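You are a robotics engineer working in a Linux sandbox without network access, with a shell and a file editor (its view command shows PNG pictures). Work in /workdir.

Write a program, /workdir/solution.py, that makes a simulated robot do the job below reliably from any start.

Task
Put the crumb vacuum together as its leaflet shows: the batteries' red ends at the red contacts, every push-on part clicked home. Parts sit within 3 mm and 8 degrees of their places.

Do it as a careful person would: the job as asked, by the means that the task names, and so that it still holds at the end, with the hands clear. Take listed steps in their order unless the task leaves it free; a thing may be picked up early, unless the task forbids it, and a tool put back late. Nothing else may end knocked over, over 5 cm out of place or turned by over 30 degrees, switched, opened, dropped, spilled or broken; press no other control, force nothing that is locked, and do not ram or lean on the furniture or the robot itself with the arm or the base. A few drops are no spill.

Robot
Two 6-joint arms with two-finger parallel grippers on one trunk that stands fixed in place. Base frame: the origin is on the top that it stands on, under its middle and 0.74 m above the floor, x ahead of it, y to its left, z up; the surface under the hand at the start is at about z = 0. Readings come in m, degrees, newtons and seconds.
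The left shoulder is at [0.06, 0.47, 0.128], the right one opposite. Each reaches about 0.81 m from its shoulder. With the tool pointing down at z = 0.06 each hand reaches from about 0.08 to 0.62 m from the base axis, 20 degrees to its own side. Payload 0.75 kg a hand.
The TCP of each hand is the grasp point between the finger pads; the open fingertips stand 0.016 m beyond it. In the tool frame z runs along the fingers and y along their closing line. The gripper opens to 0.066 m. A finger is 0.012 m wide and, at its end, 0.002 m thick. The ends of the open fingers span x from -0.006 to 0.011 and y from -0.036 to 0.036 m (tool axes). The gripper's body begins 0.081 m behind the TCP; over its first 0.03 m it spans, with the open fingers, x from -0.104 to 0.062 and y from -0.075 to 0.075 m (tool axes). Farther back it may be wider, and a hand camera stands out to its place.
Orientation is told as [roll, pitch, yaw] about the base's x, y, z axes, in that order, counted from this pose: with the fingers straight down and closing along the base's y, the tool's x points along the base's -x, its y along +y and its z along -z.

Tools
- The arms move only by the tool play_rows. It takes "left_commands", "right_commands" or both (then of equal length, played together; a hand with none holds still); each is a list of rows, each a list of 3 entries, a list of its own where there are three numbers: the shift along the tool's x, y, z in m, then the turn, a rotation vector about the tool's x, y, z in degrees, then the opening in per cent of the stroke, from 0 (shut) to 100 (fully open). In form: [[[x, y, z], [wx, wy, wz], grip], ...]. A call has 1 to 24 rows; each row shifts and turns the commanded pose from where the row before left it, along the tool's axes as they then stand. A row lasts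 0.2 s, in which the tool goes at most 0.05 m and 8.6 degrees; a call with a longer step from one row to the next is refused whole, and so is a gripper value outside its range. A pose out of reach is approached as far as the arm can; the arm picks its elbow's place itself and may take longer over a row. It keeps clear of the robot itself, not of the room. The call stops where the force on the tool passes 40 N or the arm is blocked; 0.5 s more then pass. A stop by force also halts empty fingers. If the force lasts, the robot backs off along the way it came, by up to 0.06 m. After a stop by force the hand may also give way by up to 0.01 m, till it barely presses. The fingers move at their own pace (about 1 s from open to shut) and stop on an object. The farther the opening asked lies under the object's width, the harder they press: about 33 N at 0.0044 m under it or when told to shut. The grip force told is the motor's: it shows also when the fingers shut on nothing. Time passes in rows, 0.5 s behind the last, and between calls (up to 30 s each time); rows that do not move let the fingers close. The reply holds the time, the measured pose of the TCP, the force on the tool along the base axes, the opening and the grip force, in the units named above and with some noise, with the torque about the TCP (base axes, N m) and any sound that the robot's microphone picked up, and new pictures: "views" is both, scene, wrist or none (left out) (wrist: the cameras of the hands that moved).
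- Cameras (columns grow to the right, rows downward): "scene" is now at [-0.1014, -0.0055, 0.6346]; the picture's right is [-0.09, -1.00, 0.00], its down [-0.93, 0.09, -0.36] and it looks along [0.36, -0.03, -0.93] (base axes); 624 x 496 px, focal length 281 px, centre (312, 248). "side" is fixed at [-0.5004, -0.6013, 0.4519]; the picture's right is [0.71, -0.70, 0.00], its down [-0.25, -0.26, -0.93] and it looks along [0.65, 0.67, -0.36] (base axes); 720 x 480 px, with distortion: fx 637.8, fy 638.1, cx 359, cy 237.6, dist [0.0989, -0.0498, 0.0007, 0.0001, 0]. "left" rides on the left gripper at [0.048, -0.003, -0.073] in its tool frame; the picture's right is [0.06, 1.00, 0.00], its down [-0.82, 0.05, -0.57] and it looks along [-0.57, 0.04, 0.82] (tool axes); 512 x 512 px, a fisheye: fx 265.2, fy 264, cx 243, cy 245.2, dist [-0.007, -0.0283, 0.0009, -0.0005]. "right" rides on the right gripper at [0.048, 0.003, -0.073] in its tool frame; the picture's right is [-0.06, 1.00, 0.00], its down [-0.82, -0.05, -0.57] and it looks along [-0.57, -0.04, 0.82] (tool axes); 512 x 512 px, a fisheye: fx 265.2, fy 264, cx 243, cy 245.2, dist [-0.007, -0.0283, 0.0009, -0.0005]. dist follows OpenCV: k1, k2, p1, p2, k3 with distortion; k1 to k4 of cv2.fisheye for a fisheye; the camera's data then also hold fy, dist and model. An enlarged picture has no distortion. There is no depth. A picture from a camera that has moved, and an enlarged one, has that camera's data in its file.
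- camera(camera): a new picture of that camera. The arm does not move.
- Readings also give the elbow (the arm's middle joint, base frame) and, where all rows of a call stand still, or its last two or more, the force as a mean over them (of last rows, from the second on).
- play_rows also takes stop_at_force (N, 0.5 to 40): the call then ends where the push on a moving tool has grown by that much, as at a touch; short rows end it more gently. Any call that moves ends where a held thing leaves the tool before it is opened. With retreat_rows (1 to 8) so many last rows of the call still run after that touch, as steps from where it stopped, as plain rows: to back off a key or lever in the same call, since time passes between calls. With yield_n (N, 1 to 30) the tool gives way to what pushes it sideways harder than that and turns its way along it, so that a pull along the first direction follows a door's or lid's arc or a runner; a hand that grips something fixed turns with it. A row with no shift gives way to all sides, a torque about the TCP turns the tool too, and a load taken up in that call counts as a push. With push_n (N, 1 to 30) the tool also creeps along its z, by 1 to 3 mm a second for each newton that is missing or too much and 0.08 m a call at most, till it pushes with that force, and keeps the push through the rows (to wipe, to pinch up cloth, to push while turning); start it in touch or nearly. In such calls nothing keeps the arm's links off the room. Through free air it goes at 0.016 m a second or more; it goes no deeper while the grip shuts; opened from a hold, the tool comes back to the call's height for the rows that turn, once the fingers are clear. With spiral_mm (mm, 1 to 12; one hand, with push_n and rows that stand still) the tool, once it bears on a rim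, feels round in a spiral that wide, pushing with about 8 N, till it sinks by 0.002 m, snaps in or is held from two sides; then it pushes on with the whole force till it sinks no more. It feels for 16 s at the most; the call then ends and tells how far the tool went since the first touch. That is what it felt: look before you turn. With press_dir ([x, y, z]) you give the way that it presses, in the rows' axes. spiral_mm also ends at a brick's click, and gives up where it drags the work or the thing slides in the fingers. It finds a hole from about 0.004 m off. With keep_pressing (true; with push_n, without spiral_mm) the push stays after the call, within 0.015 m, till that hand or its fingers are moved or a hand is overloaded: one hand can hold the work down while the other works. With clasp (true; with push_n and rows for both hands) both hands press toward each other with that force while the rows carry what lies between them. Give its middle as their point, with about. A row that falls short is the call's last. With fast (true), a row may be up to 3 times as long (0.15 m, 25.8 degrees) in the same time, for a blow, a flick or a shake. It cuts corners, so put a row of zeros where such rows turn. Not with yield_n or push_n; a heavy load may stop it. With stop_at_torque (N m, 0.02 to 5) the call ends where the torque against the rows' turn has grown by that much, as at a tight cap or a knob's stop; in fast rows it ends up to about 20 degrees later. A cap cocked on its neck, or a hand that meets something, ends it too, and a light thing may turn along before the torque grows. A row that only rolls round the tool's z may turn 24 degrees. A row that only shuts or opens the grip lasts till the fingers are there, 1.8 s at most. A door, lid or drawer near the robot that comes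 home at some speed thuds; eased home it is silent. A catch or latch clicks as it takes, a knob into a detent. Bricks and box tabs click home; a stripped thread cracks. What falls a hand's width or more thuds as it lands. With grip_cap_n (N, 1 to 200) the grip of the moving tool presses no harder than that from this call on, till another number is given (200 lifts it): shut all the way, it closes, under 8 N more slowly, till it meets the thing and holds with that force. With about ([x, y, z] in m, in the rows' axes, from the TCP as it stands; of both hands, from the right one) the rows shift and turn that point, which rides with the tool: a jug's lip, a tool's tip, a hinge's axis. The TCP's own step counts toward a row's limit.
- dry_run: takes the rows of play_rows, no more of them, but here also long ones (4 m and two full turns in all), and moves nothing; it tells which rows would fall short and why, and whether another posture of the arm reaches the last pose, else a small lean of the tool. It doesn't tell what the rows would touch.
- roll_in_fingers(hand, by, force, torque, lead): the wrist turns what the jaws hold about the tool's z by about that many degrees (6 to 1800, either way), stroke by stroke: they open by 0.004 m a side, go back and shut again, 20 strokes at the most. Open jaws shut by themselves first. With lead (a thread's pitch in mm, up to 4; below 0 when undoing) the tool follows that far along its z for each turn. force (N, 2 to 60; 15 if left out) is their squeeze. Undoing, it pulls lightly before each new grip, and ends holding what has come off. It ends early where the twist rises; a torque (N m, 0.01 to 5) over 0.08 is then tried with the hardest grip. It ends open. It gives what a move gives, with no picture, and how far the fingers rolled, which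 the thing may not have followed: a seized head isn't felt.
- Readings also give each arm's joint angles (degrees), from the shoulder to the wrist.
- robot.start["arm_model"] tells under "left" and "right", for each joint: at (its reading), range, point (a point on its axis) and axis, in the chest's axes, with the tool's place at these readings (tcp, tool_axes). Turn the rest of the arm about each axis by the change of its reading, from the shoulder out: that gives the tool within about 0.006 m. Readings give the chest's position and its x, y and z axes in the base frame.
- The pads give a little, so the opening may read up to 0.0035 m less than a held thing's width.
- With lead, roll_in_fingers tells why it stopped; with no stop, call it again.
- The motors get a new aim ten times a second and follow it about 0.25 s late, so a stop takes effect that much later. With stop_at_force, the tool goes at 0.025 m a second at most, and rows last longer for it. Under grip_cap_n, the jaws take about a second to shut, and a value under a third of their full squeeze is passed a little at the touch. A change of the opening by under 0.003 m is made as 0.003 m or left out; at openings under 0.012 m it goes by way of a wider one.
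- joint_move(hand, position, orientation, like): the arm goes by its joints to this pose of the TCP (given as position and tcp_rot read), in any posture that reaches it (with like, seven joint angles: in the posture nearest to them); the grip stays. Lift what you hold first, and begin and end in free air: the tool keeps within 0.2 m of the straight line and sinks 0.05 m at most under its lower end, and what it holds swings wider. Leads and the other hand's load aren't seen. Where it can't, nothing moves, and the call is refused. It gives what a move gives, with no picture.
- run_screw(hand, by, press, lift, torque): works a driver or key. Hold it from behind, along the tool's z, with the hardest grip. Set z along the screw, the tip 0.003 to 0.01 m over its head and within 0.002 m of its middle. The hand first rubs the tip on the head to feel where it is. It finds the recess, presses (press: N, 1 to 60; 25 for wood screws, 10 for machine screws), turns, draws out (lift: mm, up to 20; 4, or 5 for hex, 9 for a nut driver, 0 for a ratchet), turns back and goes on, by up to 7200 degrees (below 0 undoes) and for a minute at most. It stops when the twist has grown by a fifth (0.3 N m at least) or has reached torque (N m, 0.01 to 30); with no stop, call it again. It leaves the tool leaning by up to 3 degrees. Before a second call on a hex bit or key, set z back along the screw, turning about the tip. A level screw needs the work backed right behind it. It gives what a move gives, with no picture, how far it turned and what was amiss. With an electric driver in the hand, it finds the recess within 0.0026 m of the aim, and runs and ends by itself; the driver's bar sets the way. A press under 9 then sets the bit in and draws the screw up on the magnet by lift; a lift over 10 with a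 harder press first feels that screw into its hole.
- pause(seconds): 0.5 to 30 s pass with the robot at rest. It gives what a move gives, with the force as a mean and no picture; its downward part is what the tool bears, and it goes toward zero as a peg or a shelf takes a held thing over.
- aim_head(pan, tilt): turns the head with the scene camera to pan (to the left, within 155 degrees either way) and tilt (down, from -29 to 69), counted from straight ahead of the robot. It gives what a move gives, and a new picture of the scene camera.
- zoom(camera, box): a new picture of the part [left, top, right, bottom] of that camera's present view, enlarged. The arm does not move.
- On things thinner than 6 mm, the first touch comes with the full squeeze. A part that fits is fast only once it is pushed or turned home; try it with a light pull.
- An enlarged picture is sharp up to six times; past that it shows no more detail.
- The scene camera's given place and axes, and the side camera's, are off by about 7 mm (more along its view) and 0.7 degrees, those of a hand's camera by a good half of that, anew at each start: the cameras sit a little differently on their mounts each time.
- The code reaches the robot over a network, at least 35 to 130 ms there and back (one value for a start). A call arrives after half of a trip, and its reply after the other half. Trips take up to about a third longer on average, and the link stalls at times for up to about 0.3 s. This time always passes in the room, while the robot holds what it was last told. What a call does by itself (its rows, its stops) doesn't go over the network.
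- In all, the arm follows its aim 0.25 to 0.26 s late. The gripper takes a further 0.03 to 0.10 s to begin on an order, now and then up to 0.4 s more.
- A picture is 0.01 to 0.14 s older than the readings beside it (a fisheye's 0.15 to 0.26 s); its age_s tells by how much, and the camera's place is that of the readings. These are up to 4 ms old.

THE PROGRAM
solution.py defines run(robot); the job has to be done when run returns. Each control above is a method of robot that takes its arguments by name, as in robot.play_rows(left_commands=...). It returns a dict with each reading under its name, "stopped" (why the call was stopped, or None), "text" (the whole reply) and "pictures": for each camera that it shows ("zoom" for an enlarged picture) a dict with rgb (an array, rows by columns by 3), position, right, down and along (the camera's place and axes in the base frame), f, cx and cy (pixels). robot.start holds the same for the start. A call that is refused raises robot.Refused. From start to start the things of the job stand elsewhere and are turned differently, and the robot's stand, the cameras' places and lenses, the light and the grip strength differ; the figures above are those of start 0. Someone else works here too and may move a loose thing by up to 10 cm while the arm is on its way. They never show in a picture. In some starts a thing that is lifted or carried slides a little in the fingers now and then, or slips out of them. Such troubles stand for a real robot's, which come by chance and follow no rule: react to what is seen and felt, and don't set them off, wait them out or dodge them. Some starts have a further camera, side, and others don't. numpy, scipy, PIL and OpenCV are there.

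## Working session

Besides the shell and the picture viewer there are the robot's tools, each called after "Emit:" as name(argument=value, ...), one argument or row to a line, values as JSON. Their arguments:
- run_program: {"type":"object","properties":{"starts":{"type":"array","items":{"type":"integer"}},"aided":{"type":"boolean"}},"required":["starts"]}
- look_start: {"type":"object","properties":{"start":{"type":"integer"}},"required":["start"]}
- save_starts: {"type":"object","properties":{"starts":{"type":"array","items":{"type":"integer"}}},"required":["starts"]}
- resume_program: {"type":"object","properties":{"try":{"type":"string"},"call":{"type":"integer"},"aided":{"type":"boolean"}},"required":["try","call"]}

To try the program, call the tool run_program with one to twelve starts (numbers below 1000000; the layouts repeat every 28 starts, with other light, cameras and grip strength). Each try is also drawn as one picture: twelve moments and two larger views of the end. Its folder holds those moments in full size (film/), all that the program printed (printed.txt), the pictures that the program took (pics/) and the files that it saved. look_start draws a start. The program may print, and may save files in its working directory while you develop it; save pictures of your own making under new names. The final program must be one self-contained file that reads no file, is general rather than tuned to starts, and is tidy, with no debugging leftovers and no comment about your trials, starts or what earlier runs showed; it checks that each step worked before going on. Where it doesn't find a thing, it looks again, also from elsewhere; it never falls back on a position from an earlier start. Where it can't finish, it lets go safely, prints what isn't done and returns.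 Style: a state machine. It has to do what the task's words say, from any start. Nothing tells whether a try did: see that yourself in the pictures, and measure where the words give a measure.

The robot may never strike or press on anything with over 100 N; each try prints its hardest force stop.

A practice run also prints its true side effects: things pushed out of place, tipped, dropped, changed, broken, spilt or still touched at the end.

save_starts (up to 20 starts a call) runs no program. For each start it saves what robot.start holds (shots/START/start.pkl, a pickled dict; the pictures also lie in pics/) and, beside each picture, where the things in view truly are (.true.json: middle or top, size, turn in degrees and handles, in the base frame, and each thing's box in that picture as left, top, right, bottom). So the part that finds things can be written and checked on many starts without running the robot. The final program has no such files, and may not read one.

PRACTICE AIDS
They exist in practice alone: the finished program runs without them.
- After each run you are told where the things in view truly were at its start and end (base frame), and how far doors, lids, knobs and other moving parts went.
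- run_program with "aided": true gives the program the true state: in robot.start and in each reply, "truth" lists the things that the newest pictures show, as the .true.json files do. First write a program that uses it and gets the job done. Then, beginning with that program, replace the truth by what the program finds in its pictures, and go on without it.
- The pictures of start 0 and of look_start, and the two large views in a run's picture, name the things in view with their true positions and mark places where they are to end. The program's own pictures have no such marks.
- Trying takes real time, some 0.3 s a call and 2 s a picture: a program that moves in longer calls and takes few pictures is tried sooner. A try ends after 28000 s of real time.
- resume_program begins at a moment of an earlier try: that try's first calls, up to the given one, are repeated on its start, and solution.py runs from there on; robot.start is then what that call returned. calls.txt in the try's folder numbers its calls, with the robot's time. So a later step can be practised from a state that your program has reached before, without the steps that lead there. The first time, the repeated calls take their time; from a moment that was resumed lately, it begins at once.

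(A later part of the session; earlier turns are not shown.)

```bash
cd /workdir; ls; ls src dev; cat src/a_geom.py src/b_view.py
```

```text
dev
grid.py
mont.py
moved.py
pics
runs
shots
show.py
solution.py
src
start0
tt.py
tt2.py
v
dev:
base.py
bundle.py
deckposes.pkl
e1.py
e2.py
e3.py
e4.py
e5.py
fing.py
hough.py
kin.pkl
lib.py
poses.pkl
poses2.pkl
t1.py
t10.py
t11.py
t2.py
t3.py
t4.py
t5.py
t6.py
t7.py
t8.py
t9.py

src:
a_geom.py
b_view.py
c_model.py
d_parts.py
e_arm.py
"""Puts the crumb vacuum together as its leaflet shows.

Parts are found by fitting edge models to camera pictures.  The head camera says
roughly where a part is; the hand cameras measure it against the fingers.  All
lengths are in metres and all poses are 4 x 4 matrices in the base frame.
"""
import cv2
import numpy as np
from scipy.spatial.transform import Rotation

MM = 0.001
UP = np.array([0.0, 0.0, 1.0])
TOOL_DOWN = np.diag([-1.0, 1.0, -1.0])


# ---------------------------------------------------------------- geometry

def unit(v):
    v = np.asarray(v, float)
    return v / np.maximum(np.linalg.norm(v, axis=-1, keepdims=True), 1e-12)


def pose(rotation=np.eye(3), position=(0, 0, 0)):
    T = np.eye(4)
    T[:3, :3], T[:3, 3] = rotation, position
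    return T


def inverse(T):
    return pose(T[:3, :3].T, -T[:3, :3].T @ T[:3, 3])


def apply(T, points):
    return np.asarray(points, float) @ T[:3, :3].T + T[:3, 3]


def shift(x=0.0, y=0.0, z=0.0):
    return pose(position=(x, y, z))


def moved(T, offset):
    return pose(T[:3, :3], T[:3, 3] + offset)


def rotation_by(vector):
    """The rotation matrix of a rotation vector in radians."""
    return cv2.Rodrigues(np.asarray(vector, float))[0]


def rotation_vector(R):
    return Rotation.from_matrix(R).as_rotvec()


def nearest_rotation(M):
    u, _, vt = np.linalg.svd(M)
    return u @ vt


def turn(axis, degrees):
    return rotation_by(unit(axis) * np.radians(degrees))


def turn_onto(a, b):
    """The smallest rotation that takes direction a to direction b."""
    axis = np.cross(unit(a), unit(b))
    if np.linalg.norm(axis) < 1e-9:
        return np.eye(3) if np.dot(a, b) > 0 else turn(np.cross(a, [0.6, 0.8, 0.1]), 180)
    return turn(axis, angle_between(a, b))


def angle_between(a, b):
    return np.degrees(np.arccos(np.clip(unit(a) @ unit(b), -1, 1)))


def heading(v):
    return np.degrees(np.arctan2(v[1], v[0]))


def bearing(degrees):
    return turn(UP, degrees)[:, 0]


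def wrap(degrees, period=360):
    return (degrees + period / 2) % period - period / 2


def flat(v):
    return np.array([v[0], v[1], 0.0])


def upright(position, yaw=0.0):
    return pose(turn(UP, yaw), position)


def lying(position, yaw):
    """The pose of a turned part whose axis lies level and points along yaw."""
    return pose(turn(UP, yaw) @ turn([0, 1, 0], 90), position)


def tilt_of(T):
    return angle_between(T[:3, 2], UP)


def apart(a, b):
    """The level distance between two points."""
    return float(np.hypot(a[0] - b[0], a[1] - b[1]))


def from_rpy(rpy):
    return Rotation.from_euler('xyz', rpy, degrees=True).as_matrix() @ TOOL_DOWN


def to_rpy(R):
    return Rotation.from_matrix(R @ TOOL_DOWN).as_euler('xyz', degrees=True)


# ---------------------------------------------------------------- pictures

def camera_pose(picture):
    axes = np.column_stack([picture['right'], picture['down'], picture['along']])
    return pose(nearest_rotation(axes), picture['position'])


def colour_change(step):
    """The size of a difference in tone; a change of hue counts more than one of brightness."""
    grey = step.mean(-1)
    return np.sqrt(grey ** 2 + 3 * ((step - grey[..., None]) ** 2).mean(-1))


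class View:
    """A picture with the lens of its camera, taken from the pose T."""

    def __init__(self, picture, T):
        self.rgb, self.T = picture['rgb'], T
        self.height, self.width = self.rgb.shape[:2]
        self.f = np.array([picture['f'], picture.get('fy', picture['f'])])
        self.c = np.array([picture['cx'], picture['cy']])
        self.fisheye = picture['dist'] if picture.get('model') == 'fisheye' else None
        self.colour = cv2.GaussianBlur(self.rgb.astype(np.float32), (0, 0), 0.7)
        self.tone = np.log(self.colour + 25)
        self.grain = 1.5 * float(np.median(np.abs(np.diff(self.tone[::4].mean(2), axis=1))))
        self.hidden = np.zeros((self.height, self.width), np.uint8)
        if self.fisheye is not None:
            self.hidden[:] = 1
            cv2.circle(self.hidden, tuple(int(c) for c in self.c), int(self.f[0] * 1.03), 0, -1)
        self.layers = {}

    @property
    def eye(self):
        return self.T[:3, 3]

    def bend(self, theta):
        k, t2 = self.fisheye, theta * theta
        return theta * (1 + t2 * (k[0] + t2 * (k[1] + t2 * (k[2] + t2 * k[3]))))

    def project(self, points):
        p = (np.asarray(points, float) - self.eye) @ self.T[:3, :3]
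        if self.fisheye is None:
            return p[..., :2] / np.maximum(p[..., 2:], 1e-3) * self.f + self.c
        r = np.maximum(np.linalg.norm(p[..., :2], axis=-1, keepdims=True), 1e-12)
        return p[..., :2] / r * self.bend(np.minimum(np.arctan2(r, p[..., 2:]), 1.4)) * self.f + self.c

    def rays(self, pixels):
        q = (np.asarray(pixels, float) - self.c) / self.f
        z = np.ones(q.shape[:-1] + (1,))
        if self.fisheye is not None:
            r = np.maximum(np.linalg.norm(q, axis=-1, keepdims=True), 1e-12)
            theta = r
            for _ in range(8):
                theta = np.minimum(theta + r - self.bend(theta), 1.4)
            q, z = q / r * np.sin(theta), np.cos(theta)
        return unit(np.concatenate([q, z], -1)) @ self.T[:3, :3].T

    def pixels_per_metre(self, point):
        side = unit(np.cross(point - self.eye, self.T[:3, 1] + 0.01))
        return max(np.linalg.norm(self.project(point + side * MM) - self.project(point)) / MM, 100)

    def shows(self, pixels, margin=2):
        u, v = pixels[..., 0], pixels[..., 1]
        inside = (u > margin) & (u < self.width - 1 - margin) & (v > margin) & (v < self.height - 1 - margin)
        rows = np.clip(v, 0, self.height - 1).astype(int)
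        return inside & (self.hidden[rows, np.clip(u, 0, self.width - 1).astype(int)] == 0)

    def hide(self, corners):
        """Marks the convex body with these corners as standing in the way."""
        share = np.linspace(0, 1, 9)[:, None, None, None]
        pixels = self.project((corners[:, None] * share + corners * (1 - share)).reshape(-1, 3))
        outline = cv2.convexHull(np.clip(pixels, -20000, 20000).astype(np.int32))
        cv2.fillConvexPoly(self.hidden, outline, 1)
        cv2.polylines(self.hidden, [outline], True, 1, 5)

    def sample(self, image, pixels):
        """The image's values at pixel positions of any array shape."""
        points = np.asarray(pixels, np.float32).reshape(-1, 2)
        grid = np.resize(points, (-(-len(points) // 1024), 1024, 2))
        values = cv2.remap(image, grid, None, cv2.INTER_LINEAR, borderMode=cv2.BORDER_REPLICATE)
        return values.reshape(-1, *image.shape[2:])[:len(points)].reshape(pixels.shape[:-1] + image.shape[2:])

    def contrast(self, pixels, normals):
        """How strongly the colour changes across a line through each pixel."""
        return colour_change(self.sample(self.tone, pixels + normals * 0.75)
                             - self.sample(self.tone, pixels - normals * 0.75))

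    def edge_layers(self, shrink):
        """For eight directions, where the shrunken picture has an edge that faces that way."""
        if shrink not in self.layers:
            size = (self.width // shrink, self.height // shrink)
            whole = np.s_[:size[1] * shrink, :size[0] * shrink]
            tone = cv2.resize(self.tone[whole], size, interpolation=cv2.INTER_AREA)
            free = cv2.resize(self.hidden[whole], size, interpolation=cv2.INTER_NEAREST) == 0
            dy, dx = np.gradient(tone, axis=(0, 1))
            change = np.array([colour_change(dx * float(np.cos(a)) + dy * float(np.sin(a)))
                               for a in np.arange(8) * np.pi / 8])
            self.layers[shrink] = np.tanh((change - np.roll(change, 4, 0)) / 0.05) * free
        return self.layers[shrink]
```

```bash
cd /workdir; cat src/c_model.py src/d_parts.py
```

```text
# ---------------------------------------------------------------- edge models

class Shape:
    """A turned body with some blocks on it, given in millimetres.

    outline: (radius, height) corners of the section; rings: the circular edges that show;
    sides: (radius, from, to) of the cylinders whose flanks show; blocks: (middle, half size);
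    lines: (from, to) of further straight edges, which repeat every period degrees round the axis.
    """

    def __init__(self, outline, rings, sides=(), blocks=(), lines=(), period=0):
        corners = np.array(outline, float).reshape(-1, 2) * MM
        self.faces = np.stack([corners, np.roll(corners, -1, 0)], 1)
        self.rings = np.array(rings, float).reshape(-1, 2) * MM
        self.sides = np.array(sides, float).reshape(-1, 3) * MM
        self.blocks = np.array(blocks, float).reshape(-1, 2, 3) * MM
        self.lines = np.array(lines, float).reshape(-1, 2, 3) * MM
        self.period = period
        self.radius, self.top = corners.max(0)
        self.bottom = corners[:, 1].min()
        self.middle = (self.top + self.bottom) / 2 * UP
        self.size = np.hypot(self.radius, self.top - self.middle[2])
        self.turned = Shape(outline, rings, sides) if period else self

    def edges(self, eye, spacing):
        """Points on the edges and the edges' directions there, for a camera at eye."""
        points, tangents, lines = [], [], list(self.lines)
        for r, z in self.rings:
            a = np.linspace(0, 2 * np.pi, max(8, int(2 * np.pi * r / spacing)), endpoint=False)
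            points.append(np.column_stack([r * np.cos(a), r * np.sin(a), z + 0 * a]))
            tangents.append(np.column_stack([-np.sin(a), np.cos(a), 0 * a]))
        for r, low, high in self.sides:
            if np.hypot(*eye[:2]) > 1.5 * r:
                for sign in (-1, 1):
                    out = bearing(heading(eye) + sign * np.degrees(np.arccos(r / np.hypot(*eye[:2])))) * r
                    lines.append((out + low * UP, out + high * UP))
        if lines:
            p, t = along_lines(lines, spacing)
            points.append(p)
            tangents.append(t)
        return np.concatenate(points), np.concatenate(tangents)

    def covers(self, points, eye, gap=1.0 * MM):
        """Which of the points this body hides from a camera at eye."""
        d = unit(eye - points)
        with np.errstate(all='ignore'):
            (r0, z0), (r1, z1) = self.faces[:, 0].T[..., None], self.faces[:, 1].T[..., None]
            pp, pd, dd = (points[:, :2] ** 2).sum(1), (points[:, :2] * d[:, :2]).sum(1), (d[:, :2] ** 2).sum(1)
            t = (z0 - points[:, 2]) / d[:, 2]
            r = np.sqrt(pp + 2 * t * pd + t * t * dd)
            hit = ((z0 == z1) & (t > gap) & ((r - r0) * (r - r1) < 0)).any(0)
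            slope = (r1 - r0) / (z1 - z0)
            base, rate = r0 + slope * (points[:, 2] - z0), slope * d[:, 2]
            a, b, c = dd - rate ** 2, pd - base * rate, pp - base ** 2
            for sign in (-1, 1):
                t = (-b + sign * np.sqrt(b * b - a * c)) / a
                z = points[:, 2] + t * d[:, 2]
                hit |= ((t > gap) & ((z - z0) * (z - z1) < 0)).any(0)
            for middle, half in self.blocks:
                ends = np.sort([(middle - half - points) / d, (middle + half - points) / d], 0)
                hit |= ends[1].min(1) > np.maximum(ends[0].max(1), 0) + gap / 2
        return hit


def along_lines(lines, spacing):
    """Points spread over straight lines, and the lines' directions there."""
    points, tangents = [], []
    for a, b in lines:
        n = max(1, int(np.linalg.norm(b - a) / spacing))
        points.append(a + (np.arange(n)[:, None] + 0.5) / n * (b - a))
        tangents.append(np.tile(unit(b - a), (n, 1)))
    return np.concatenate(points), np.concatenate(tangents)


def unhidden(view, points, covers):
    """Which of the points the view shows past the covers, a list of (shape, pose)."""
    seen = view.shows(view.project(points))
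    for shape, place in covers:
        back = inverse(place)
        seen[seen] = ~shape.covers(apply(back, points[seen]), apply(back, view.eye))
    return seen


def visible_edges(view, shape, T, covers=(), spacing=4.0):
    """Those edge points of the shape, in its own frame, that the view can show."""
    step = max(spacing / view.pixels_per_metre(apply(T, shape.middle)), 0.5 * MM)
    points, tangents = shape.edges(apply(inverse(T), view.eye), step)
    seen = unhidden(view, apply(T, points), [(shape, T), *covers])
    return points[seen], tangents[seen]


def drawn(view, T, points, tangents):
    """Where edge points fall in the picture, and the edges' normals there."""
    pixels = view.project(apply(T, points))
    along = unit(view.project(apply(T, points + tangents * 0.1 * MM)) - pixels)
    return pixels, along[..., ::-1] * [1, -1]


def nearest_edges(view, pixels, normals, reach):
    """For each pixel, the way along its normal to the likeliest edge, and that edge's strength."""
    coarse = max(1.0, reach / 4)
    steps = np.arange(-np.ceil(reach / coarse) - 1, np.ceil(reach / coarse) + 1.1, 0.5) * coarse
    line = pixels[:, None] + steps[:, None] * normals[:, None]
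    along = normals[:, None, ::-1] * [1.3, -1.3] * coarse
    c = sum(view.contrast(line + k * along, normals[:, None] * coarse) for k in (-1, 0, 1)) / 3
    left, mid, right = c[:, :-2], c[:, 1:-1], c[:, 2:]
    strength = np.tanh(np.maximum(mid - view.grain, 0) / (0.06 * coarse))
    score = (mid >= left) * (mid > right) * strength * np.exp(-0.5 * (steps[1:-1] / (0.6 * reach)) ** 2)
    rows, k = np.arange(len(pixels)), score.argmax(1)
    a, b, c = left[rows, k], mid[rows, k], right[rows, k]
    way = steps[1:-1][k] + 0.25 * coarse * np.clip((a - c) / np.minimum(a - 2 * b + c, -1e-9), -1, 1)
    return way, strength[rows, k] * (score[rows, k] > 0)


class Fit:
    """A pose found by fitting: the share of the model's edges that the picture bears out, their
    number, and what the picture tells of the pose (the inverse of its covariance)."""

    def __init__(self, T, support=0.0, count=0, information=np.zeros((6, 6))):
        self.T, self.support, self.count, self.information = T, support, count, information


def fit(view, shape, start, slack, covers=(), reach=1.5 * MM, prior=None):
    """Moves the shape from the pose start till its edges lie on the picture's.

    slack: how far the pose may lie from prior (or start): (x, y, z) in mm along the view's
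    reference axes, then tilt and spin in degrees, across and about the shape's own axis.
    """
    T, prior = start.copy(), start if prior is None else prior
    sigma = np.concatenate([np.array(slack[:3]) * MM, np.radians([slack[3], slack[3], slack[4]])]) + 1e-7
    scale = view.pixels_per_metre(apply(T, shape.middle))
    fine = max(2.0, 0.3 * MM * scale)
    for span in np.geomspace(max(reach * scale, 1.5 * fine), fine, 6):
        points, tangents = visible_edges(view, shape, T, covers, max(4.0, span))
        if len(points) < 10:
            return Fit(T)
        pixels, normals = drawn(view, T, points, tangents)
        way, strength = nearest_edges(view, pixels, normals, span)
        goal = pixels + way[:, None] * normals
        world = apply(T, points)
        slope = np.stack([((view.project(world + e * 1e-5) - pixels) * normals).sum(1) for e in np.eye(3)], 1) / 1e-5
        J = np.hstack([slope, np.cross(points, slope @ T[:3, :3])])
        for width in (0.6, 0.45, 0.35, 0.3):
            miss = ((goal - view.project(apply(T, points))) * normals).sum(1)
            Jw = J.T * strength / (1 + (miss / (width * span)) ** 2) ** 2 / fine ** 2
            off = np.concatenate([prior[:3, 3] - T[:3, 3], rotation_vector(T[:3, :3].T @ prior[:3, :3])])
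            step = np.linalg.solve(Jw @ J + np.diag(sigma ** -2), Jw @ miss + off / sigma ** 2)
            T = pose(T[:3, :3] @ rotation_by(step[3:]), T[:3, 3] + step[:3])
    return Fit(T, float(np.mean(strength * np.exp(-0.5 * (miss / (0.4 * fine)) ** 2))), len(points), Jw @ J)


def spun(view, shape, T, covers=()):
    """T turned about the shape's axis till its straight edges match the picture best."""
    points, tangents = along_lines(shape.lines, 2 * MM)
    blur = max(1.0, 0.4 * MM * view.pixels_per_metre(T[:3, 3]))

    def match(turned):
        pixels, normals = drawn(view, turned, points, tangents)
        change = view.contrast(pixels, normals * blur) - view.contrast(pixels, normals[:, ::-1] * [blur, -blur])
        return np.sum(np.tanh(change / 0.1) * unhidden(view, apply(turned, points), covers))

    return max((T @ upright((0, 0, 0), angle) for angle in np.arange(0, shape.period, 1.5)), key=match)


def slide(view, shape, start, radius, covers=()):
    """Slides the shape's edges over the picture, up to radius from start.  Gives the two best
    matches as (score, pose); a pose keeps its height where the camera looks down on it."""
    middle = apply(start, shape.middle)
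    scale = view.pixels_per_metre(middle)
    shrink = int(np.clip(shape.size * scale // 30, 1, 5))
    points, tangents = visible_edges(view, shape, start, covers, 2.5 * shrink)
    if len(points) < 10:
        return []
    chosen = np.linspace(0, len(points) - 1, min(len(points), 120)).astype(int)
    pixels, normals = drawn(view, start, points[chosen], tangents[chosen])
    layers = view.edge_layers(shrink)
    n = int(min(radius * scale / shrink + 1, 80))
    total = np.zeros((2 * n + 1, 2 * n + 1), np.float32)
    facing = np.round(np.arctan2(normals[:, 1], normals[:, 0]) * 8 / np.pi).astype(int) % 8
    for (u, v), k in zip(np.round((pixels + 0.5) / shrink - 0.5).astype(int) - n, facing):
        patch = layers[k, max(v, 0):v + 2 * n + 1, max(u, 0):u + 2 * n + 1]
        top, left = max(-v, 0), max(-u, 0)
        total[top:top + patch.shape[0], left:left + patch.shape[1]] += patch
    matches, sight = [], middle - view.eye
    keep = UP if abs(unit(sight)[2]) > 0.5 else unit(sight)
    for _ in range(2):
        _, score, _, at = cv2.minMaxLoc(total)
        ray = view.rays(view.project(middle) + (np.array(at) - n) * shrink)
        matches.append((score / len(pixels), moved(start, ray * (sight @ keep) / (ray @ keep) - sight)))
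        cv2.circle(total, at, 4, -len(pixels), -1)
    return matches


def best_matches(view, shape, starts, radius, covers=(), keep=3, wanted=lambda T: True):
    """The few wanted poses, within radius of any of the starts, where the shape's edges match best."""
    matches = sorted((m for T in starts for m in slide(view, shape, T, radius, covers)), key=lambda m: -m[0])
    poses = []
    for _, T in matches[:40 * keep]:
        new = all(angle_between(T[:3, 2], other[:3, 2]) > 12 or np.linalg.norm((T - other)[:3, 3]) > 2 * MM
                  for other in poses)
        if new and wanted(T):
            poses.append(T)
            if len(poses) == keep:
                break
    return poses


def search(view, shape, starts, radius, slack, covers=(), keep=3, wanted=lambda T: True):
    """The best fit of the shape, at any spin, within radius of any of the starts."""
    poses = best_matches(view, shape.turned, starts, radius, covers, keep, wanted)
    fits = [fit(view, shape.turned, T, (*slack[:4], 0), covers) for T in poses]
    best = max(fits, key=lambda f: f.support, default=Fit(starts[0]))
    if shape.period and best.count:
        best = fit(view, shape, spun(view, shape, best.T, covers), (*slack[:4], 3), covers, 0.7 * MM)
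    return best


# ---------------------------------------------------------------- the parts

def mirrored(points):
    return [(sx * x, sy * y, z) for x, y, z in points for sx in (-1, 1) for sy in (-1, 1)]


def top_edges(middle, half):
    corners = [np.add(middle, np.multiply(half, s)) for s in ((1, 1, 1), (-1, 1, 1), (-1, -1, 1), (1, -1, 1))]
    return list(zip(corners, corners[1:] + corners[:1]))


def spokes(count, inner, outer, height, half_width):
    return [tuple(turn(UP, 360 * k / count) @ (r, side * half_width, height) for r in (inner, outer))
            for k in range(count) for side in (-1, 1)]


CONTACTS = [(middle, (6, 1.4, 6)) for middle in mirrored([(28, 27.4, 19.9)])]
GUIDES = [((x, 0, 17.4), (1.2, 4, 3.5)) for x in (-36.7, -19.3, 19.3, 36.7)]
BAR = ((0, 0, 7.6), (18, 3, 4.4))

POT = Shape(
    [(7.7, 0), (49, 0), (52, 3), (52, 34), (49, 34), (49, 42), (46.4, 42), (45.4, 41), (45.4, 29), (41.8, 29),
     (41.8, 26), (48, 26), (48, 3), (11.1, 3), (11.1, 18), (7.7, 18)],
    rings=[(52, 34), (49, 34), (49, 42), (46.4, 42), (45.4, 41), (45.4, 29), (41.8, 29), (41.8, 26), (11.1, 18),
           (7.7, 18)],
    sides=[(52, 4, 33)])
VALVE = Shape(
    [(11.4, 0), (14.8, 0), (14.8, 8.8), (13.8, 10), (0, 10), (0, 7), (11.4, 7)],
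    rings=[(14.8, 8.8), (14.8, 0), (13.8, 10)], sides=[(14.8, 1, 8)])
FILTER = Shape(
    [(0, 0), (44.7, 0), (44.7, 8), (39.8, 8), (39.8, 3.2), (0, 3.2)],
    rings=[(44.7, 8), (39.8, 8), (39.8, 3.2), (44.7, 0)],
    blocks=[BAR], lines=top_edges(*BAR) + top_edges((0, 0, 3.3), (18, 3, 0)), period=180)
HOUSING = Shape(
    [(49.3, 0), (53, 0), (53, 32), (50.3, 32), (49.3, 31), (49.3, 12), (15.8, 12), (15.8, 8.6), (49.3, 8.6)],
    rings=[(53, 32), (50.3, 32), (49.3, 31), (49.3, 12), (53, 0), (15.8, 12)], sides=[(53, 1, 31)])
FAN = Shape(
    [(2.85, 0), (27.9, 0), (27.9, 3), (7.05, 3), (7.05, 17), (3.9, 17), (2.85, 16)],
    rings=[(27.9, 3), (7.05, 17), (3.9, 17), (2.85, 16), (27.9, 0)], lines=spokes(8, 10, 27, 11, 1), period=45)
DECK = Shape(
    [(2.8, 11), (45, 11), (45, 0), (48.8, 0), (48.8, 4.9), (52.8, 4.9), (52.8, 7.9), (48.9, 7.9), (48.9, 11.9),
     (47.1, 13.9), (15.6, 13.9), (15.6, 28.9), (13.7, 28.9), (12.5, 27.7), (12.5, 13.9), (2.8, 13.9)],
    rings=[(52.8, 4.9), (52.8, 7.9), (48.9, 7.9), (48.9, 11.9), (47.1, 13.9), (15.6, 28.9), (13.7, 28.9),
           (12.5, 27.7), (2.8, 13.9), (15.6, 13.9)],
    blocks=CONTACTS + GUIDES, lines=[edge for block in CONTACTS + GUIDES for edge in top_edges(*block)], period=180)
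MOTOR = Shape(
    [(0, -18), (1.5, -18), (1.5, 0), (11, 0), (12, 1), (12, 25), (11, 26), (0, 26)],
    rings=[(11, 0), (12, 1), (12, 22), (12, 25), (11, 26), (1.5, -17.5)], sides=[(12, 2, 24), (1.5, -17, -1)])
BATTERY = Shape(
    [(0, -25), (7, -25), (7, 25), (0, 25)], rings=[(7, -24.6), (7, 11), (7, 24.6)], sides=[(7, -24, 24)])
SHELL = Shape(
    [(49.3, 0), (52.8, 0), (52.8, 21.8), (20.9, 37.8), (20.9, 49.9), (12.9, 49.9), (11.9, 48.9), (11.9, 37.9),
     (0, 37.9), (0, 34), (20, 34), (49.3, 20)],
    rings=[(52.8, 21.8), (52.8, 0), (20.9, 37.8), (20.9, 49.9), (12.9, 49.9), (11.9, 48.9), (11.9, 37.9)],
    sides=[(52.8, 1, 21), (20.9, 39, 49)])
BUTTON = Shape(
    [(0, 0), (10, 0), (11.45, 1.4), (11.45, 18.5), (9.95, 20), (0, 20)],
    rings=[(11.45, 18.5), (9.95, 20), (11.45, 1.4)], sides=[(11.45, 2, 18)])
```

```bash
cd /workdir; cat src/e_arm.py; cat dev/e5.py; cat dev/lib.py
```

```text
# ---------------------------------------------------------------- the arms

STROKE = 66 * MM
TIP = np.array([5.3, 0, 15.4]) * MM                        # middle of the fingers' ends, tool frame
FINGER_EDGES = np.array([[(9.5, 0, 15.5), (1, 0, 15.1)], [(-1.4, 0.2, 12.4), (-21.1, 5.7, -41.1)],
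                         [(9.2, 3.0, 13.5), (17.1, 19.1, -24.8)]]) * MM
FINGER = np.array([(11, 0, 15.6), (-0.5, 0, 15.2), (11, 2, 15.6), (-0.5, 2, 15.2), (-29, 6.7, -61), (-29, 34, -61),
                   (21, 5, -35), (20, 24, -35)]) * MM
KNUCKLE = np.array([(x, y, z) for x, z in ((25, -38), (31, -46), (31, -58), (-29, -61), (-29, -80), (31, -80))
                    for y in (5, 34)]) * MM
FRICTION = np.array([0.2, 0.6, 0.48, 0.12, 0.22, 0.33])    # degrees by which a turning joint trails
SAG = np.array([0, -0.6, -0.3, 0, 0, 0])
OFFSET_SPREAD = np.array([1.5, 0.8, 0.8, 2.5, 1.5, 2.5])   # degrees by which the joints' readings may be off


class Setback(Exception):
    """A step didn't go as planned."""


def both_fingers(points, width):
    """Points given on one finger, for each of the two at this opening."""
    return [(points + (0, width / 2, 0)) * (1, side, 1) for side in (-1, 1)]


class Chain:
    """The joints of one arm, in degrees."""

    def __init__(self, start, side):
        model = start['arm_model'][side]
        chest = pose(nearest_rotation(np.transpose(start['chest axes'])), start['chest position'])
        self.real = [k for k, axis in enumerate(model['axis']) if any(axis)]
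        self.axes = unit(np.array(model['axis'])[self.real]) @ chest[:3, :3].T
        self.points = apply(chest, np.array(model['point'])[self.real])
        self.rest = np.array(model['at'])[self.real]
        self.limits = np.array(model['range'])[self.real]
        self.tool = chest @ pose(nearest_rotation(np.transpose(model['tool_axes'])), model['tcp'])
        self.shoulder = self.points[1]

    def motion(self, q):
        """The tool's pose, and how it shifts and turns for a degree of each joint."""
        T, axes, points = np.eye(4), [], []
        for axis, point, angle in zip(self.axes, self.points, np.radians(q - self.rest)):
            axes.append(T[:3, :3] @ axis)
            points.append(T[:3, :3] @ point + T[:3, 3])
            R = rotation_by(axis * angle)
            T = T @ pose(R, point - R @ point)
        T = T @ self.tool
        return T, np.radians(np.vstack([np.cross(axes, T[:3, 3] - np.array(points)).T, np.transpose(axes)]))

    def place(self, q):
        return self.motion(q)[0]

    def solve(self, goal, q):
        """The joint angles nearest to q that come closest to the goal."""
        for _ in range(25):
            T, J = self.motion(q)
            miss = np.concatenate([(goal - T)[:3, 3], rotation_vector(goal[:3, :3] @ T[:3, :3].T)])
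            if np.abs(miss).max() < 1e-5:
                break
            step = np.linalg.solve(J.T @ J + 1e-10 * np.eye(6), J.T @ miss)
            q = q + step / max(1, np.abs(step).max() / 25)
        return q

    def posture(self, goal):
        """The joint angles for the goal with the wrist bent the usual way, or None if it is out of reach."""
        wrist = apply(goal, (0, 0, -0.2))
        swing = wrap(heading(wrist - self.shoulder) - heading(self.points[4] - self.shoulder))
        q = np.array([wrap(self.rest[0] + swing * self.axes[0][2]), 10, 100, 0, 70, 0])
        q = max((q + (0, 0, 0, 0, 0, roll) for roll in (-135, -45, 45, 135)),
                key=lambda q: np.trace(self.place(q)[:3, :3].T @ goal[:3, :3]))
        q = wrap(self.solve(goal, q))
        inside = np.all((q > self.limits[:, 0] + 5) & (q < self.limits[:, 1] - 5)) and q[4] > 8 and abs(q[3]) < 110
        return q if inside and np.abs(self.place(q) - goal).max() < 1e-3 else None


class Arm:
    """One arm with its hand and camera.  Its poses are true ones: the readings, put right by
    what the camera has seen of things whose height and tilt are known."""

    def __init__(self, robot, side):
        self.robot, self.side = robot, side
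        self.chain = Chain(robot.start, side)
        self.offsets, self.sightings = np.zeros(6), []
        self.lens = robot.start['pictures'][side]
        self.mount = self.given_mount = inverse(self.chain.tool) @ camera_pose(self.lens)
        self.opening = STROKE
        self.trim, self.sense = SAG.copy(), np.zeros(6)
        self.read(robot.start)
        self.command, self.aim = self.chain.place(self.joints), self.joints

    # ---- readings

    def read(self, reply):
        told = pose(from_rpy(reply[self.side + '_tcp_rot']), reply[self.side + '_position'])
        self.joints = self.chain.solve(told, np.array(reply[self.side + '_joint angles'])[self.chain.real])
        self.width = reply[self.side + '_gripper_width']
        self.force = np.array(reply[self.side + '_wrist_force'])
        self.clicked = 'click' in reply['text']
        return reply

    @property
    def tool(self):
        return self.chain.place(self.joints + self.offsets)

    @property
    def goal(self):
        """Where the tool was last told to be."""
        return self.chain.place(self.aim + self.offsets)

    def facing(self, point, swing=0.0):
        """The fingers straight down over a point, the camera on the shoulder's side, then swung round."""
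        return from_rpy([0, 0, heading(point - self.chain.shoulder) + swing])

    # ---- moving

    def course(self, goals, step):
        """Joint readings along straight lines through the goals."""
        q, course = self.aim + self.offsets, []
        for goal in goals:
            start, first = self.chain.place(q), q
            near = np.abs(goal - start)[:3, :3].max() < 0.15 and np.abs(goal - start)[:3, 3].max() < 0.1
            last = self.chain.solve(goal, q) if near else self.chain.posture(goal)
            if last is None:
                raise Setback(f'the {self.side} hand cannot reach a pose')
            way = (goal - start)[:3, 3]
            n = int(max(np.linalg.norm(way) / step, np.abs(last - first).max() / 7) + 1)
            for share in np.arange(1, n + 1) / n:
                R = self.chain.place(first + share * (last - first))[:3, :3]
                q = self.chain.solve(pose(R, start[:3, 3] + share * way), q)
                course.append(q - self.offsets)
        return course

    def row(self, start, end):
        step = inverse(start) @ end
        return [step[:3, 3].tolist(), np.degrees(rotation_vector(step[:3, :3])).tolist(), 100 * self.opening / STROKE]

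    def reaches(self, goals):
        """Whether the robot can go through the goals without meeting itself."""
        try:
            course = self.course(goals, 0.08)
        except Setback:
            return False
        places = [self.command] + [self.chain.place(q) for q in course[::-1][::len(course) // 24 + 1][::-1]]
        rows = [self.row(a, b) for a, b in zip(places, places[1:])]
        try:
            return 'fall short' not in self.robot.dry_run(**{self.side + '_commands': rows})['text']
        except self.robot.Refused:
            return False

    def follow(self, course, rest=0):
        """Plays joint readings, each joint led by as much as friction makes it trail."""
        rows = []
        for q in course:
            self.sense = np.where(np.abs(q - self.aim) > 0.02, np.sign(q - self.aim), self.sense)
            self.aim, command = q, self.chain.place(q + self.trim + self.sense * FRICTION)
            step = inverse(self.command) @ command
            spin = rotation_vector(step[:3, :3])
            n = int(max(np.linalg.norm(step[:3, 3]) / 0.049, np.degrees(np.linalg.norm(spin)) / 8.5) + 1)
            places = [self.command @ pose(rotation_by(spin * k / n), step[:3, 3] * k / n) for k in range(n + 1)]
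            rows += [self.row(a, b) for a, b in zip(places, places[1:])]
            self.command = command
        rows += [self.row(self.command, self.command)] * rest
        for k in range(0, len(rows), 24):
            self.play(rows[k:k + 24])

    def play(self, rows, **options):
        reply = self.read(self.robot.play_rows(**{self.side + '_commands': rows}, **options))
        if reply['stopped'] or 'out of reach' in reply['text']:
            self.anchor()
            raise Setback(reply['stopped'] or f'the {self.side} hand fell short')

    def anchor(self):
        """Makes the place where the tool stands its commanded pose."""
        self.aim, self.command = self.joints, self.chain.place(self.joints)
        self.sense = np.zeros(6)
        try:
            self.read(self.robot.joint_move(hand=self.side, position=self.command[:3, 3].tolist(),
                                            orientation=to_rpy(self.command[:3, :3]).tolist()))
        except self.robot.Refused:
            pass

    def go(self, *goals, step=0.03, rest=0):
        self.follow(self.course(goals, step), rest)

    def rise(self, height, step=0.012):
        self.go(moved(self.goal, height * UP), step=step)

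    def arrive(self, goal, point=TIP, onward=-UP, within=0.7 * MM):
        """Brings a point of the tool exactly to the goal, with every joint already turning the way that
        it will turn as the tool goes onward, so that it keeps its line."""
        self.go(moved(goal, -onward * 8 * MM), step=0.02)
        q = self.chain.solve(goal, self.aim + self.offsets)
        ahead = self.chain.solve(moved(goal, onward * 10 * MM), q) - q
        sense = np.where(np.abs(ahead) > 0.1, np.sign(ahead), (1, 1, 1, 1, 1, 1))
        back = -0.8 * ahead - sense * FRICTION * 0.8
        for gain in (1.0, 0.7, 0.6, 0.5, 0.5):
            self.follow([q - self.offsets + back * share for share in (1.0, 1.0, 0.6, 0.25, 0.0)], rest=1)
            miss = apply(self.tool, point) - apply(goal, point)
            if (np.linalg.norm(miss - onward * (miss @ onward)) < within and abs(miss @ onward) < 1.5 * MM
                    and np.abs(self.tool - goal)[:3, :3].max() < 0.009):
                break
            self.trim += gain * np.clip(self.aim - self.joints, -1.5, 1.5)

    def grip(self, opening):
        self.opening = float(np.clip(opening, 0, STROKE))
        self.follow([], rest=2)

    # ---- seeing

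    def look(self, point=None, radius=1.0):
        """A picture from the hand's camera, enlarged round the point if that gains detail."""
        picture = None
        if point is not None:
            whole = View(self.lens, self.tool @ self.mount)
            middle, half = whole.project(point), max(radius * whole.pixels_per_metre(point), 45)
            box = np.clip([middle - half, middle + half], 0, whole.width - 1).ravel()
            if half < 125 and min(box[2:] - box[:2]) > half:
                picture = self.robot.zoom(camera=self.side, box=[int(b) for b in box])['pictures']['zoom']
        if picture is None:
            picture = self.robot.camera(camera=self.side)['pictures'][self.side]
        self.joints = self.chain.solve(camera_pose(picture) @ inverse(self.given_mount), self.joints)
        view = View(picture, self.tool @ self.mount)
        for corners in both_fingers(FINGER, self.width) + both_fingers(KNUCKLE, self.width):
            view.hide(apply(self.tool, corners))
        return view

    def find_fingers(self):
        """Learns how the camera sits on the hand from the outlines of the fingers at two openings."""
        shots = []
        for opening in (0.4 * STROKE, STROKE):
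            self.grip(opening)
            picture = self.robot.camera(camera=self.side)['pictures'][self.side]
            lines = np.concatenate(both_fingers(FINGER_EDGES, self.width))
            shots.append((View(picture, self.mount), *along_lines(lines, 1.2 * MM)))
        given, steps = self.mount, np.arange(-12, 12.1, 1.0) * MM
        shifts = np.stack(np.meshgrid(steps[3:-3], steps[3:-3], steps[::2]), -1).reshape(-1, 3)
        score = 0
        for view, points, tangents in shots:
            normals = drawn(view, np.eye(4), points[::4], tangents[::4])[1]
            pixels = view.project(points[::4] - (shifts @ given[:3, :3].T)[:, None])
            score = score + np.tanh(view.contrast(pixels, normals * 1.5) / 0.6).mean(1)
        x = np.concatenate([shifts[score.argmax()], np.zeros(3)])
        spread = np.concatenate([np.array([2.5, 2.5, 4]) * MM, np.radians([0.3] * 3)])

        def seen(view, points, x):
            view.T = given @ pose(rotation_by(x[3:]), x[:3])
            return view.project(points)

        for reach in (6, 4, 3, 2, 2):
            normal, side = np.diag(spread ** -2), -x / spread ** 2
            for view, points, tangents in shots:
                J = np.stack([seen(view, points, x + e * 1e-5) - seen(view, points, x) for e in np.eye(6)], -1) / 1e-5
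                pixels, normals = drawn(view, np.eye(4), points, tangents)
                way, strength = nearest_edges(view, pixels, normals, reach)
                J = (J * normals[..., None]).sum(1)
                Jw = J.T * strength / (1 + (way / (0.4 * reach)) ** 2) ** 2
                normal, side = normal + Jw @ J, side + Jw @ way
            x = x + np.linalg.solve(normal, side)
        self.mount = given @ pose(rotation_by(x[3:]), x[:3])

    def learn(self, mark, seen, place, doubt):
        """Takes in a fit of an upright thing and puts the joints' readings right.  All fits with the same
        mark show one spot, which lies at place to within doubt (mm along each axis)."""
        self.sightings.append((mark, self.joints, inverse(self.tool) @ seen.T, np.array(place), np.array(doubt) * MM))
        marks = list({s[0]: s for s in self.sightings}.values())
        x = np.concatenate([self.offsets] + [s[3] for s in marks])
        prior = np.concatenate([np.zeros(6)] + [s[3] for s in marks])
        spread = np.concatenate([OFFSET_SPREAD] + [s[4] for s in marks])
        scale = np.array([0.6 * MM] * 3 + [np.radians(0.5)] * 2)
        for width in (50, 10, 4, 3, 3):
            normal, side = np.diag(spread ** -2), (prior - x) / spread ** 2
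            for name, q, held, _, _ in self.sightings:
                k = 6 + 3 * [s[0] for s in marks].index(name)
                tool, motion = self.chain.motion(q + x[:6])
                T, J = tool @ held, np.zeros((5, len(x)))
                J[:3, :6] = motion[:3] + np.cross(motion[3:].T, (T - tool)[:3, 3]).T
                J[3:, :6] = np.cross(motion[3:].T, T[:3, 2]).T[:2]
                J[:3, k:k + 3] = -np.eye(3)
                miss = np.concatenate([x[k:k + 3] - T[:3, 3], -T[:2, 2]]) / scale
                weight = 1 / (1 + miss @ miss / width ** 2)
                J = J / scale[:, None]
                normal, side = normal + weight * J.T @ J, side + weight * J.T @ miss
            x = x + np.linalg.solve(normal, side)
        self.offsets = x[:6]
        return self.tool @ self.sightings[-1][2]


import pickle
np.set_printoptions(precision=2,suppress=True,linewidth=170)
def things(r):
    t=r['truth']; t=t['things'] if isinstance(t,dict) else t
    return {x['name']:x for x in t}
def run(robot):
    arms=[Arm(robot,s) for s in('left','right')]; out={}
    for a,sg in zip(arms,(1,-1)):
        P=pose(from_rpy([0,0,0]),[.27,sg*.42,.25]); a.go(P,step=.045); a.anchor()
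        m=a.mount; a.find_fingers(); d=inverse(m)@a.mount; print(a.side,'mount',d[:3,3]/MM,np.degrees(rotation_vector(d[:3,:3])))
    r=robot.camera(camera='scene'); v=View(r['pictures']['scene'],camera_pose(r['pictures']['scene'])); out['scene']=r['pictures']['scene']; out['truth']=r['truth']; Tn=things(r)
    for k,ys in enumerate(((-.06,.46),(-.54,.0))):
        px=v.project([(x,y,0) for x in(-.08,.38) for y in ys]); box=[int(b) for b in np.r_[np.maximum(px.min(0),0),np.minimum(px.max(0),[623,495])]]
        out['half%d'%k]=robot.zoom(camera='scene',box=box)['pictures']['zoom']; print(box,out['half%d'%k]['f'])
    pot=np.array(Tn['dust pot']['centre'])*[1,1,0]; out['views']=[]
    for a,sg in zip(arms,(1,-1)):
        P=a.goal; guess=upright(pot); first=True
        for swing,lean,h in ((0,0,.09),(-55*sg,0,.08),(50*sg,0,.08),(0,15,.11)):
            R=a.facing(pot,swing); R=R@turn([0,1,0],lean)
            G=pose(R,pot+[0,0,.04]-R@[.015,0,h-.03]); t0=a.robot.pause(seconds=.5)['time']
            if first: a.go(moved(G,[0,0,.05]),step=.045)
            a.go(G,rest=1); view=a.look()
            starts=[moved(guess,dz*MM*UP) for dz in((-15,-10,-5,0,5,10,15) if first else(-5,0,5))]
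            f=search(view,POT,starts,.04 if first else .02,(10,10,10,4,0))
            before=f.T[:3,3]/MM; guess=upright(a.learn('pot',f,pot,(8,8,.3))[:3,3]); first=False
            print(a.side,swing,'sup %.2f'%f.support,before,'tilt %.1f'%tilt_of(f.T),'->',guess[:3,3]/MM,a.offsets,'track',(a.tool-a.goal)[:3,3]/MM)
        for op in(.066,.03,.004):
            a.grip(op); view=a.look(); out['views'].append((view.rgb,view.hidden))
        a.grip(.066)
        for k in range(3):
            G=pose(a.facing(pot),pot+[0,.03*k*sg,.08]); t0=a.robot.pause(seconds=.5)['time']; a.arrive(G); e0=(a.tool-G)[:3,3]/MM; t1=a.robot.pause(seconds=.5)['time']
            a.go(moved(G,[0,0,-.012]),step=.005); e1=(a.tool-a.goal)[:3,3]/MM; a.rise(.006,.003); e2=(a.tool-a.goal)[:3,3]/MM; a.rise(.02)
            print('arrive',e0,'down',e1,'up',e2,(a.tool-a.goal)[:3,3]/MM,'t %.1f'%(t1-t0-.5),a.trim)
        a.rise(.05); a.go(P,step=.045)
    pickle.dump(out,open('data.pkl','wb'))
import sys,pickle,glob,time,re,os
for _f in sorted(glob.glob('/workdir/src/[a-e]_*.py')): exec(compile(open(_f).read(),_f,'exec'))
np.set_printoptions(precision=4,suppress=True,linewidth=170)
def tr(p):
    t=p['truth']; return t['things'] if isinstance(t,dict) else t
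def truth(p,n): return [x for x in tr(p) if x['name']==n][-1]
def load(run): return pickle.load(open('/workdir/runs/'+run+'/data.pkl','rb'))[0]
def overlay(v,items,size=500,text='',crop=True,pad=12,gamma=0.75):
    pts=[]
    for it in items:
        P,t=visible_edges(v,it[0],it[1],it[2] if len(it)>2 else ()); pts.append(v.project(apply(it[1],P)) if len(P) else np.zeros((0,2)))
    A=np.concatenate(pts)
    if crop and len(A):
        lo=A.min(0)-pad; hi=A.max(0)+pad; c=(lo+hi)/2; h=(hi-lo).max()/2
    else: c=np.array([v.width,v.height])/2; h=max(v.width,v.height)/2
    s=size/(2*h); M=np.array([[s,0,size/2-s*c[0]],[0,s,size/2-s*c[1]]])
    im=cv2.warpAffine(v.rgb[...,::-1].copy(),M,(size,size),flags=cv2.INTER_CUBIC); im=(255*(im/255.)**gamma).astype(np.uint8)
    for k,p in enumerate(pts):
        for q in p@M[:,:2].T+M[:,2]: cv2.circle(im,(int(q[0]*8),int(q[1]*8)),5,[(0,255,255),(255,0,255),(0,255,0),(255,255,0)][k%4],-1,cv2.LINE_AA,3)
    for k,l in enumerate(text.split('\n')): cv2.putText(im,l,(3,12+13*k),0,0.42,(0,0,0),3); cv2.putText(im,l,(3,12+13*k),0,0.42,(255,255,255),1)
    return im
def sheet(ims,cols,out='/workdir/v/a.png'):
    H=max(i.shape[0] for i in ims);W=max(i.shape[1] for i in ims)
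    M=np.zeros((H*((len(ims)+cols-1)//cols),W*cols,3),np.uint8)
    for k,i in enumerate(ims): M[k//cols*H:k//cols*H+i.shape[0],k%cols*W:k%cols*W+i.shape[1]]=i
    cv2.imwrite(out,M)
def V(p): return View(p,camera_pose(p))
I4=np.eye(4)
```

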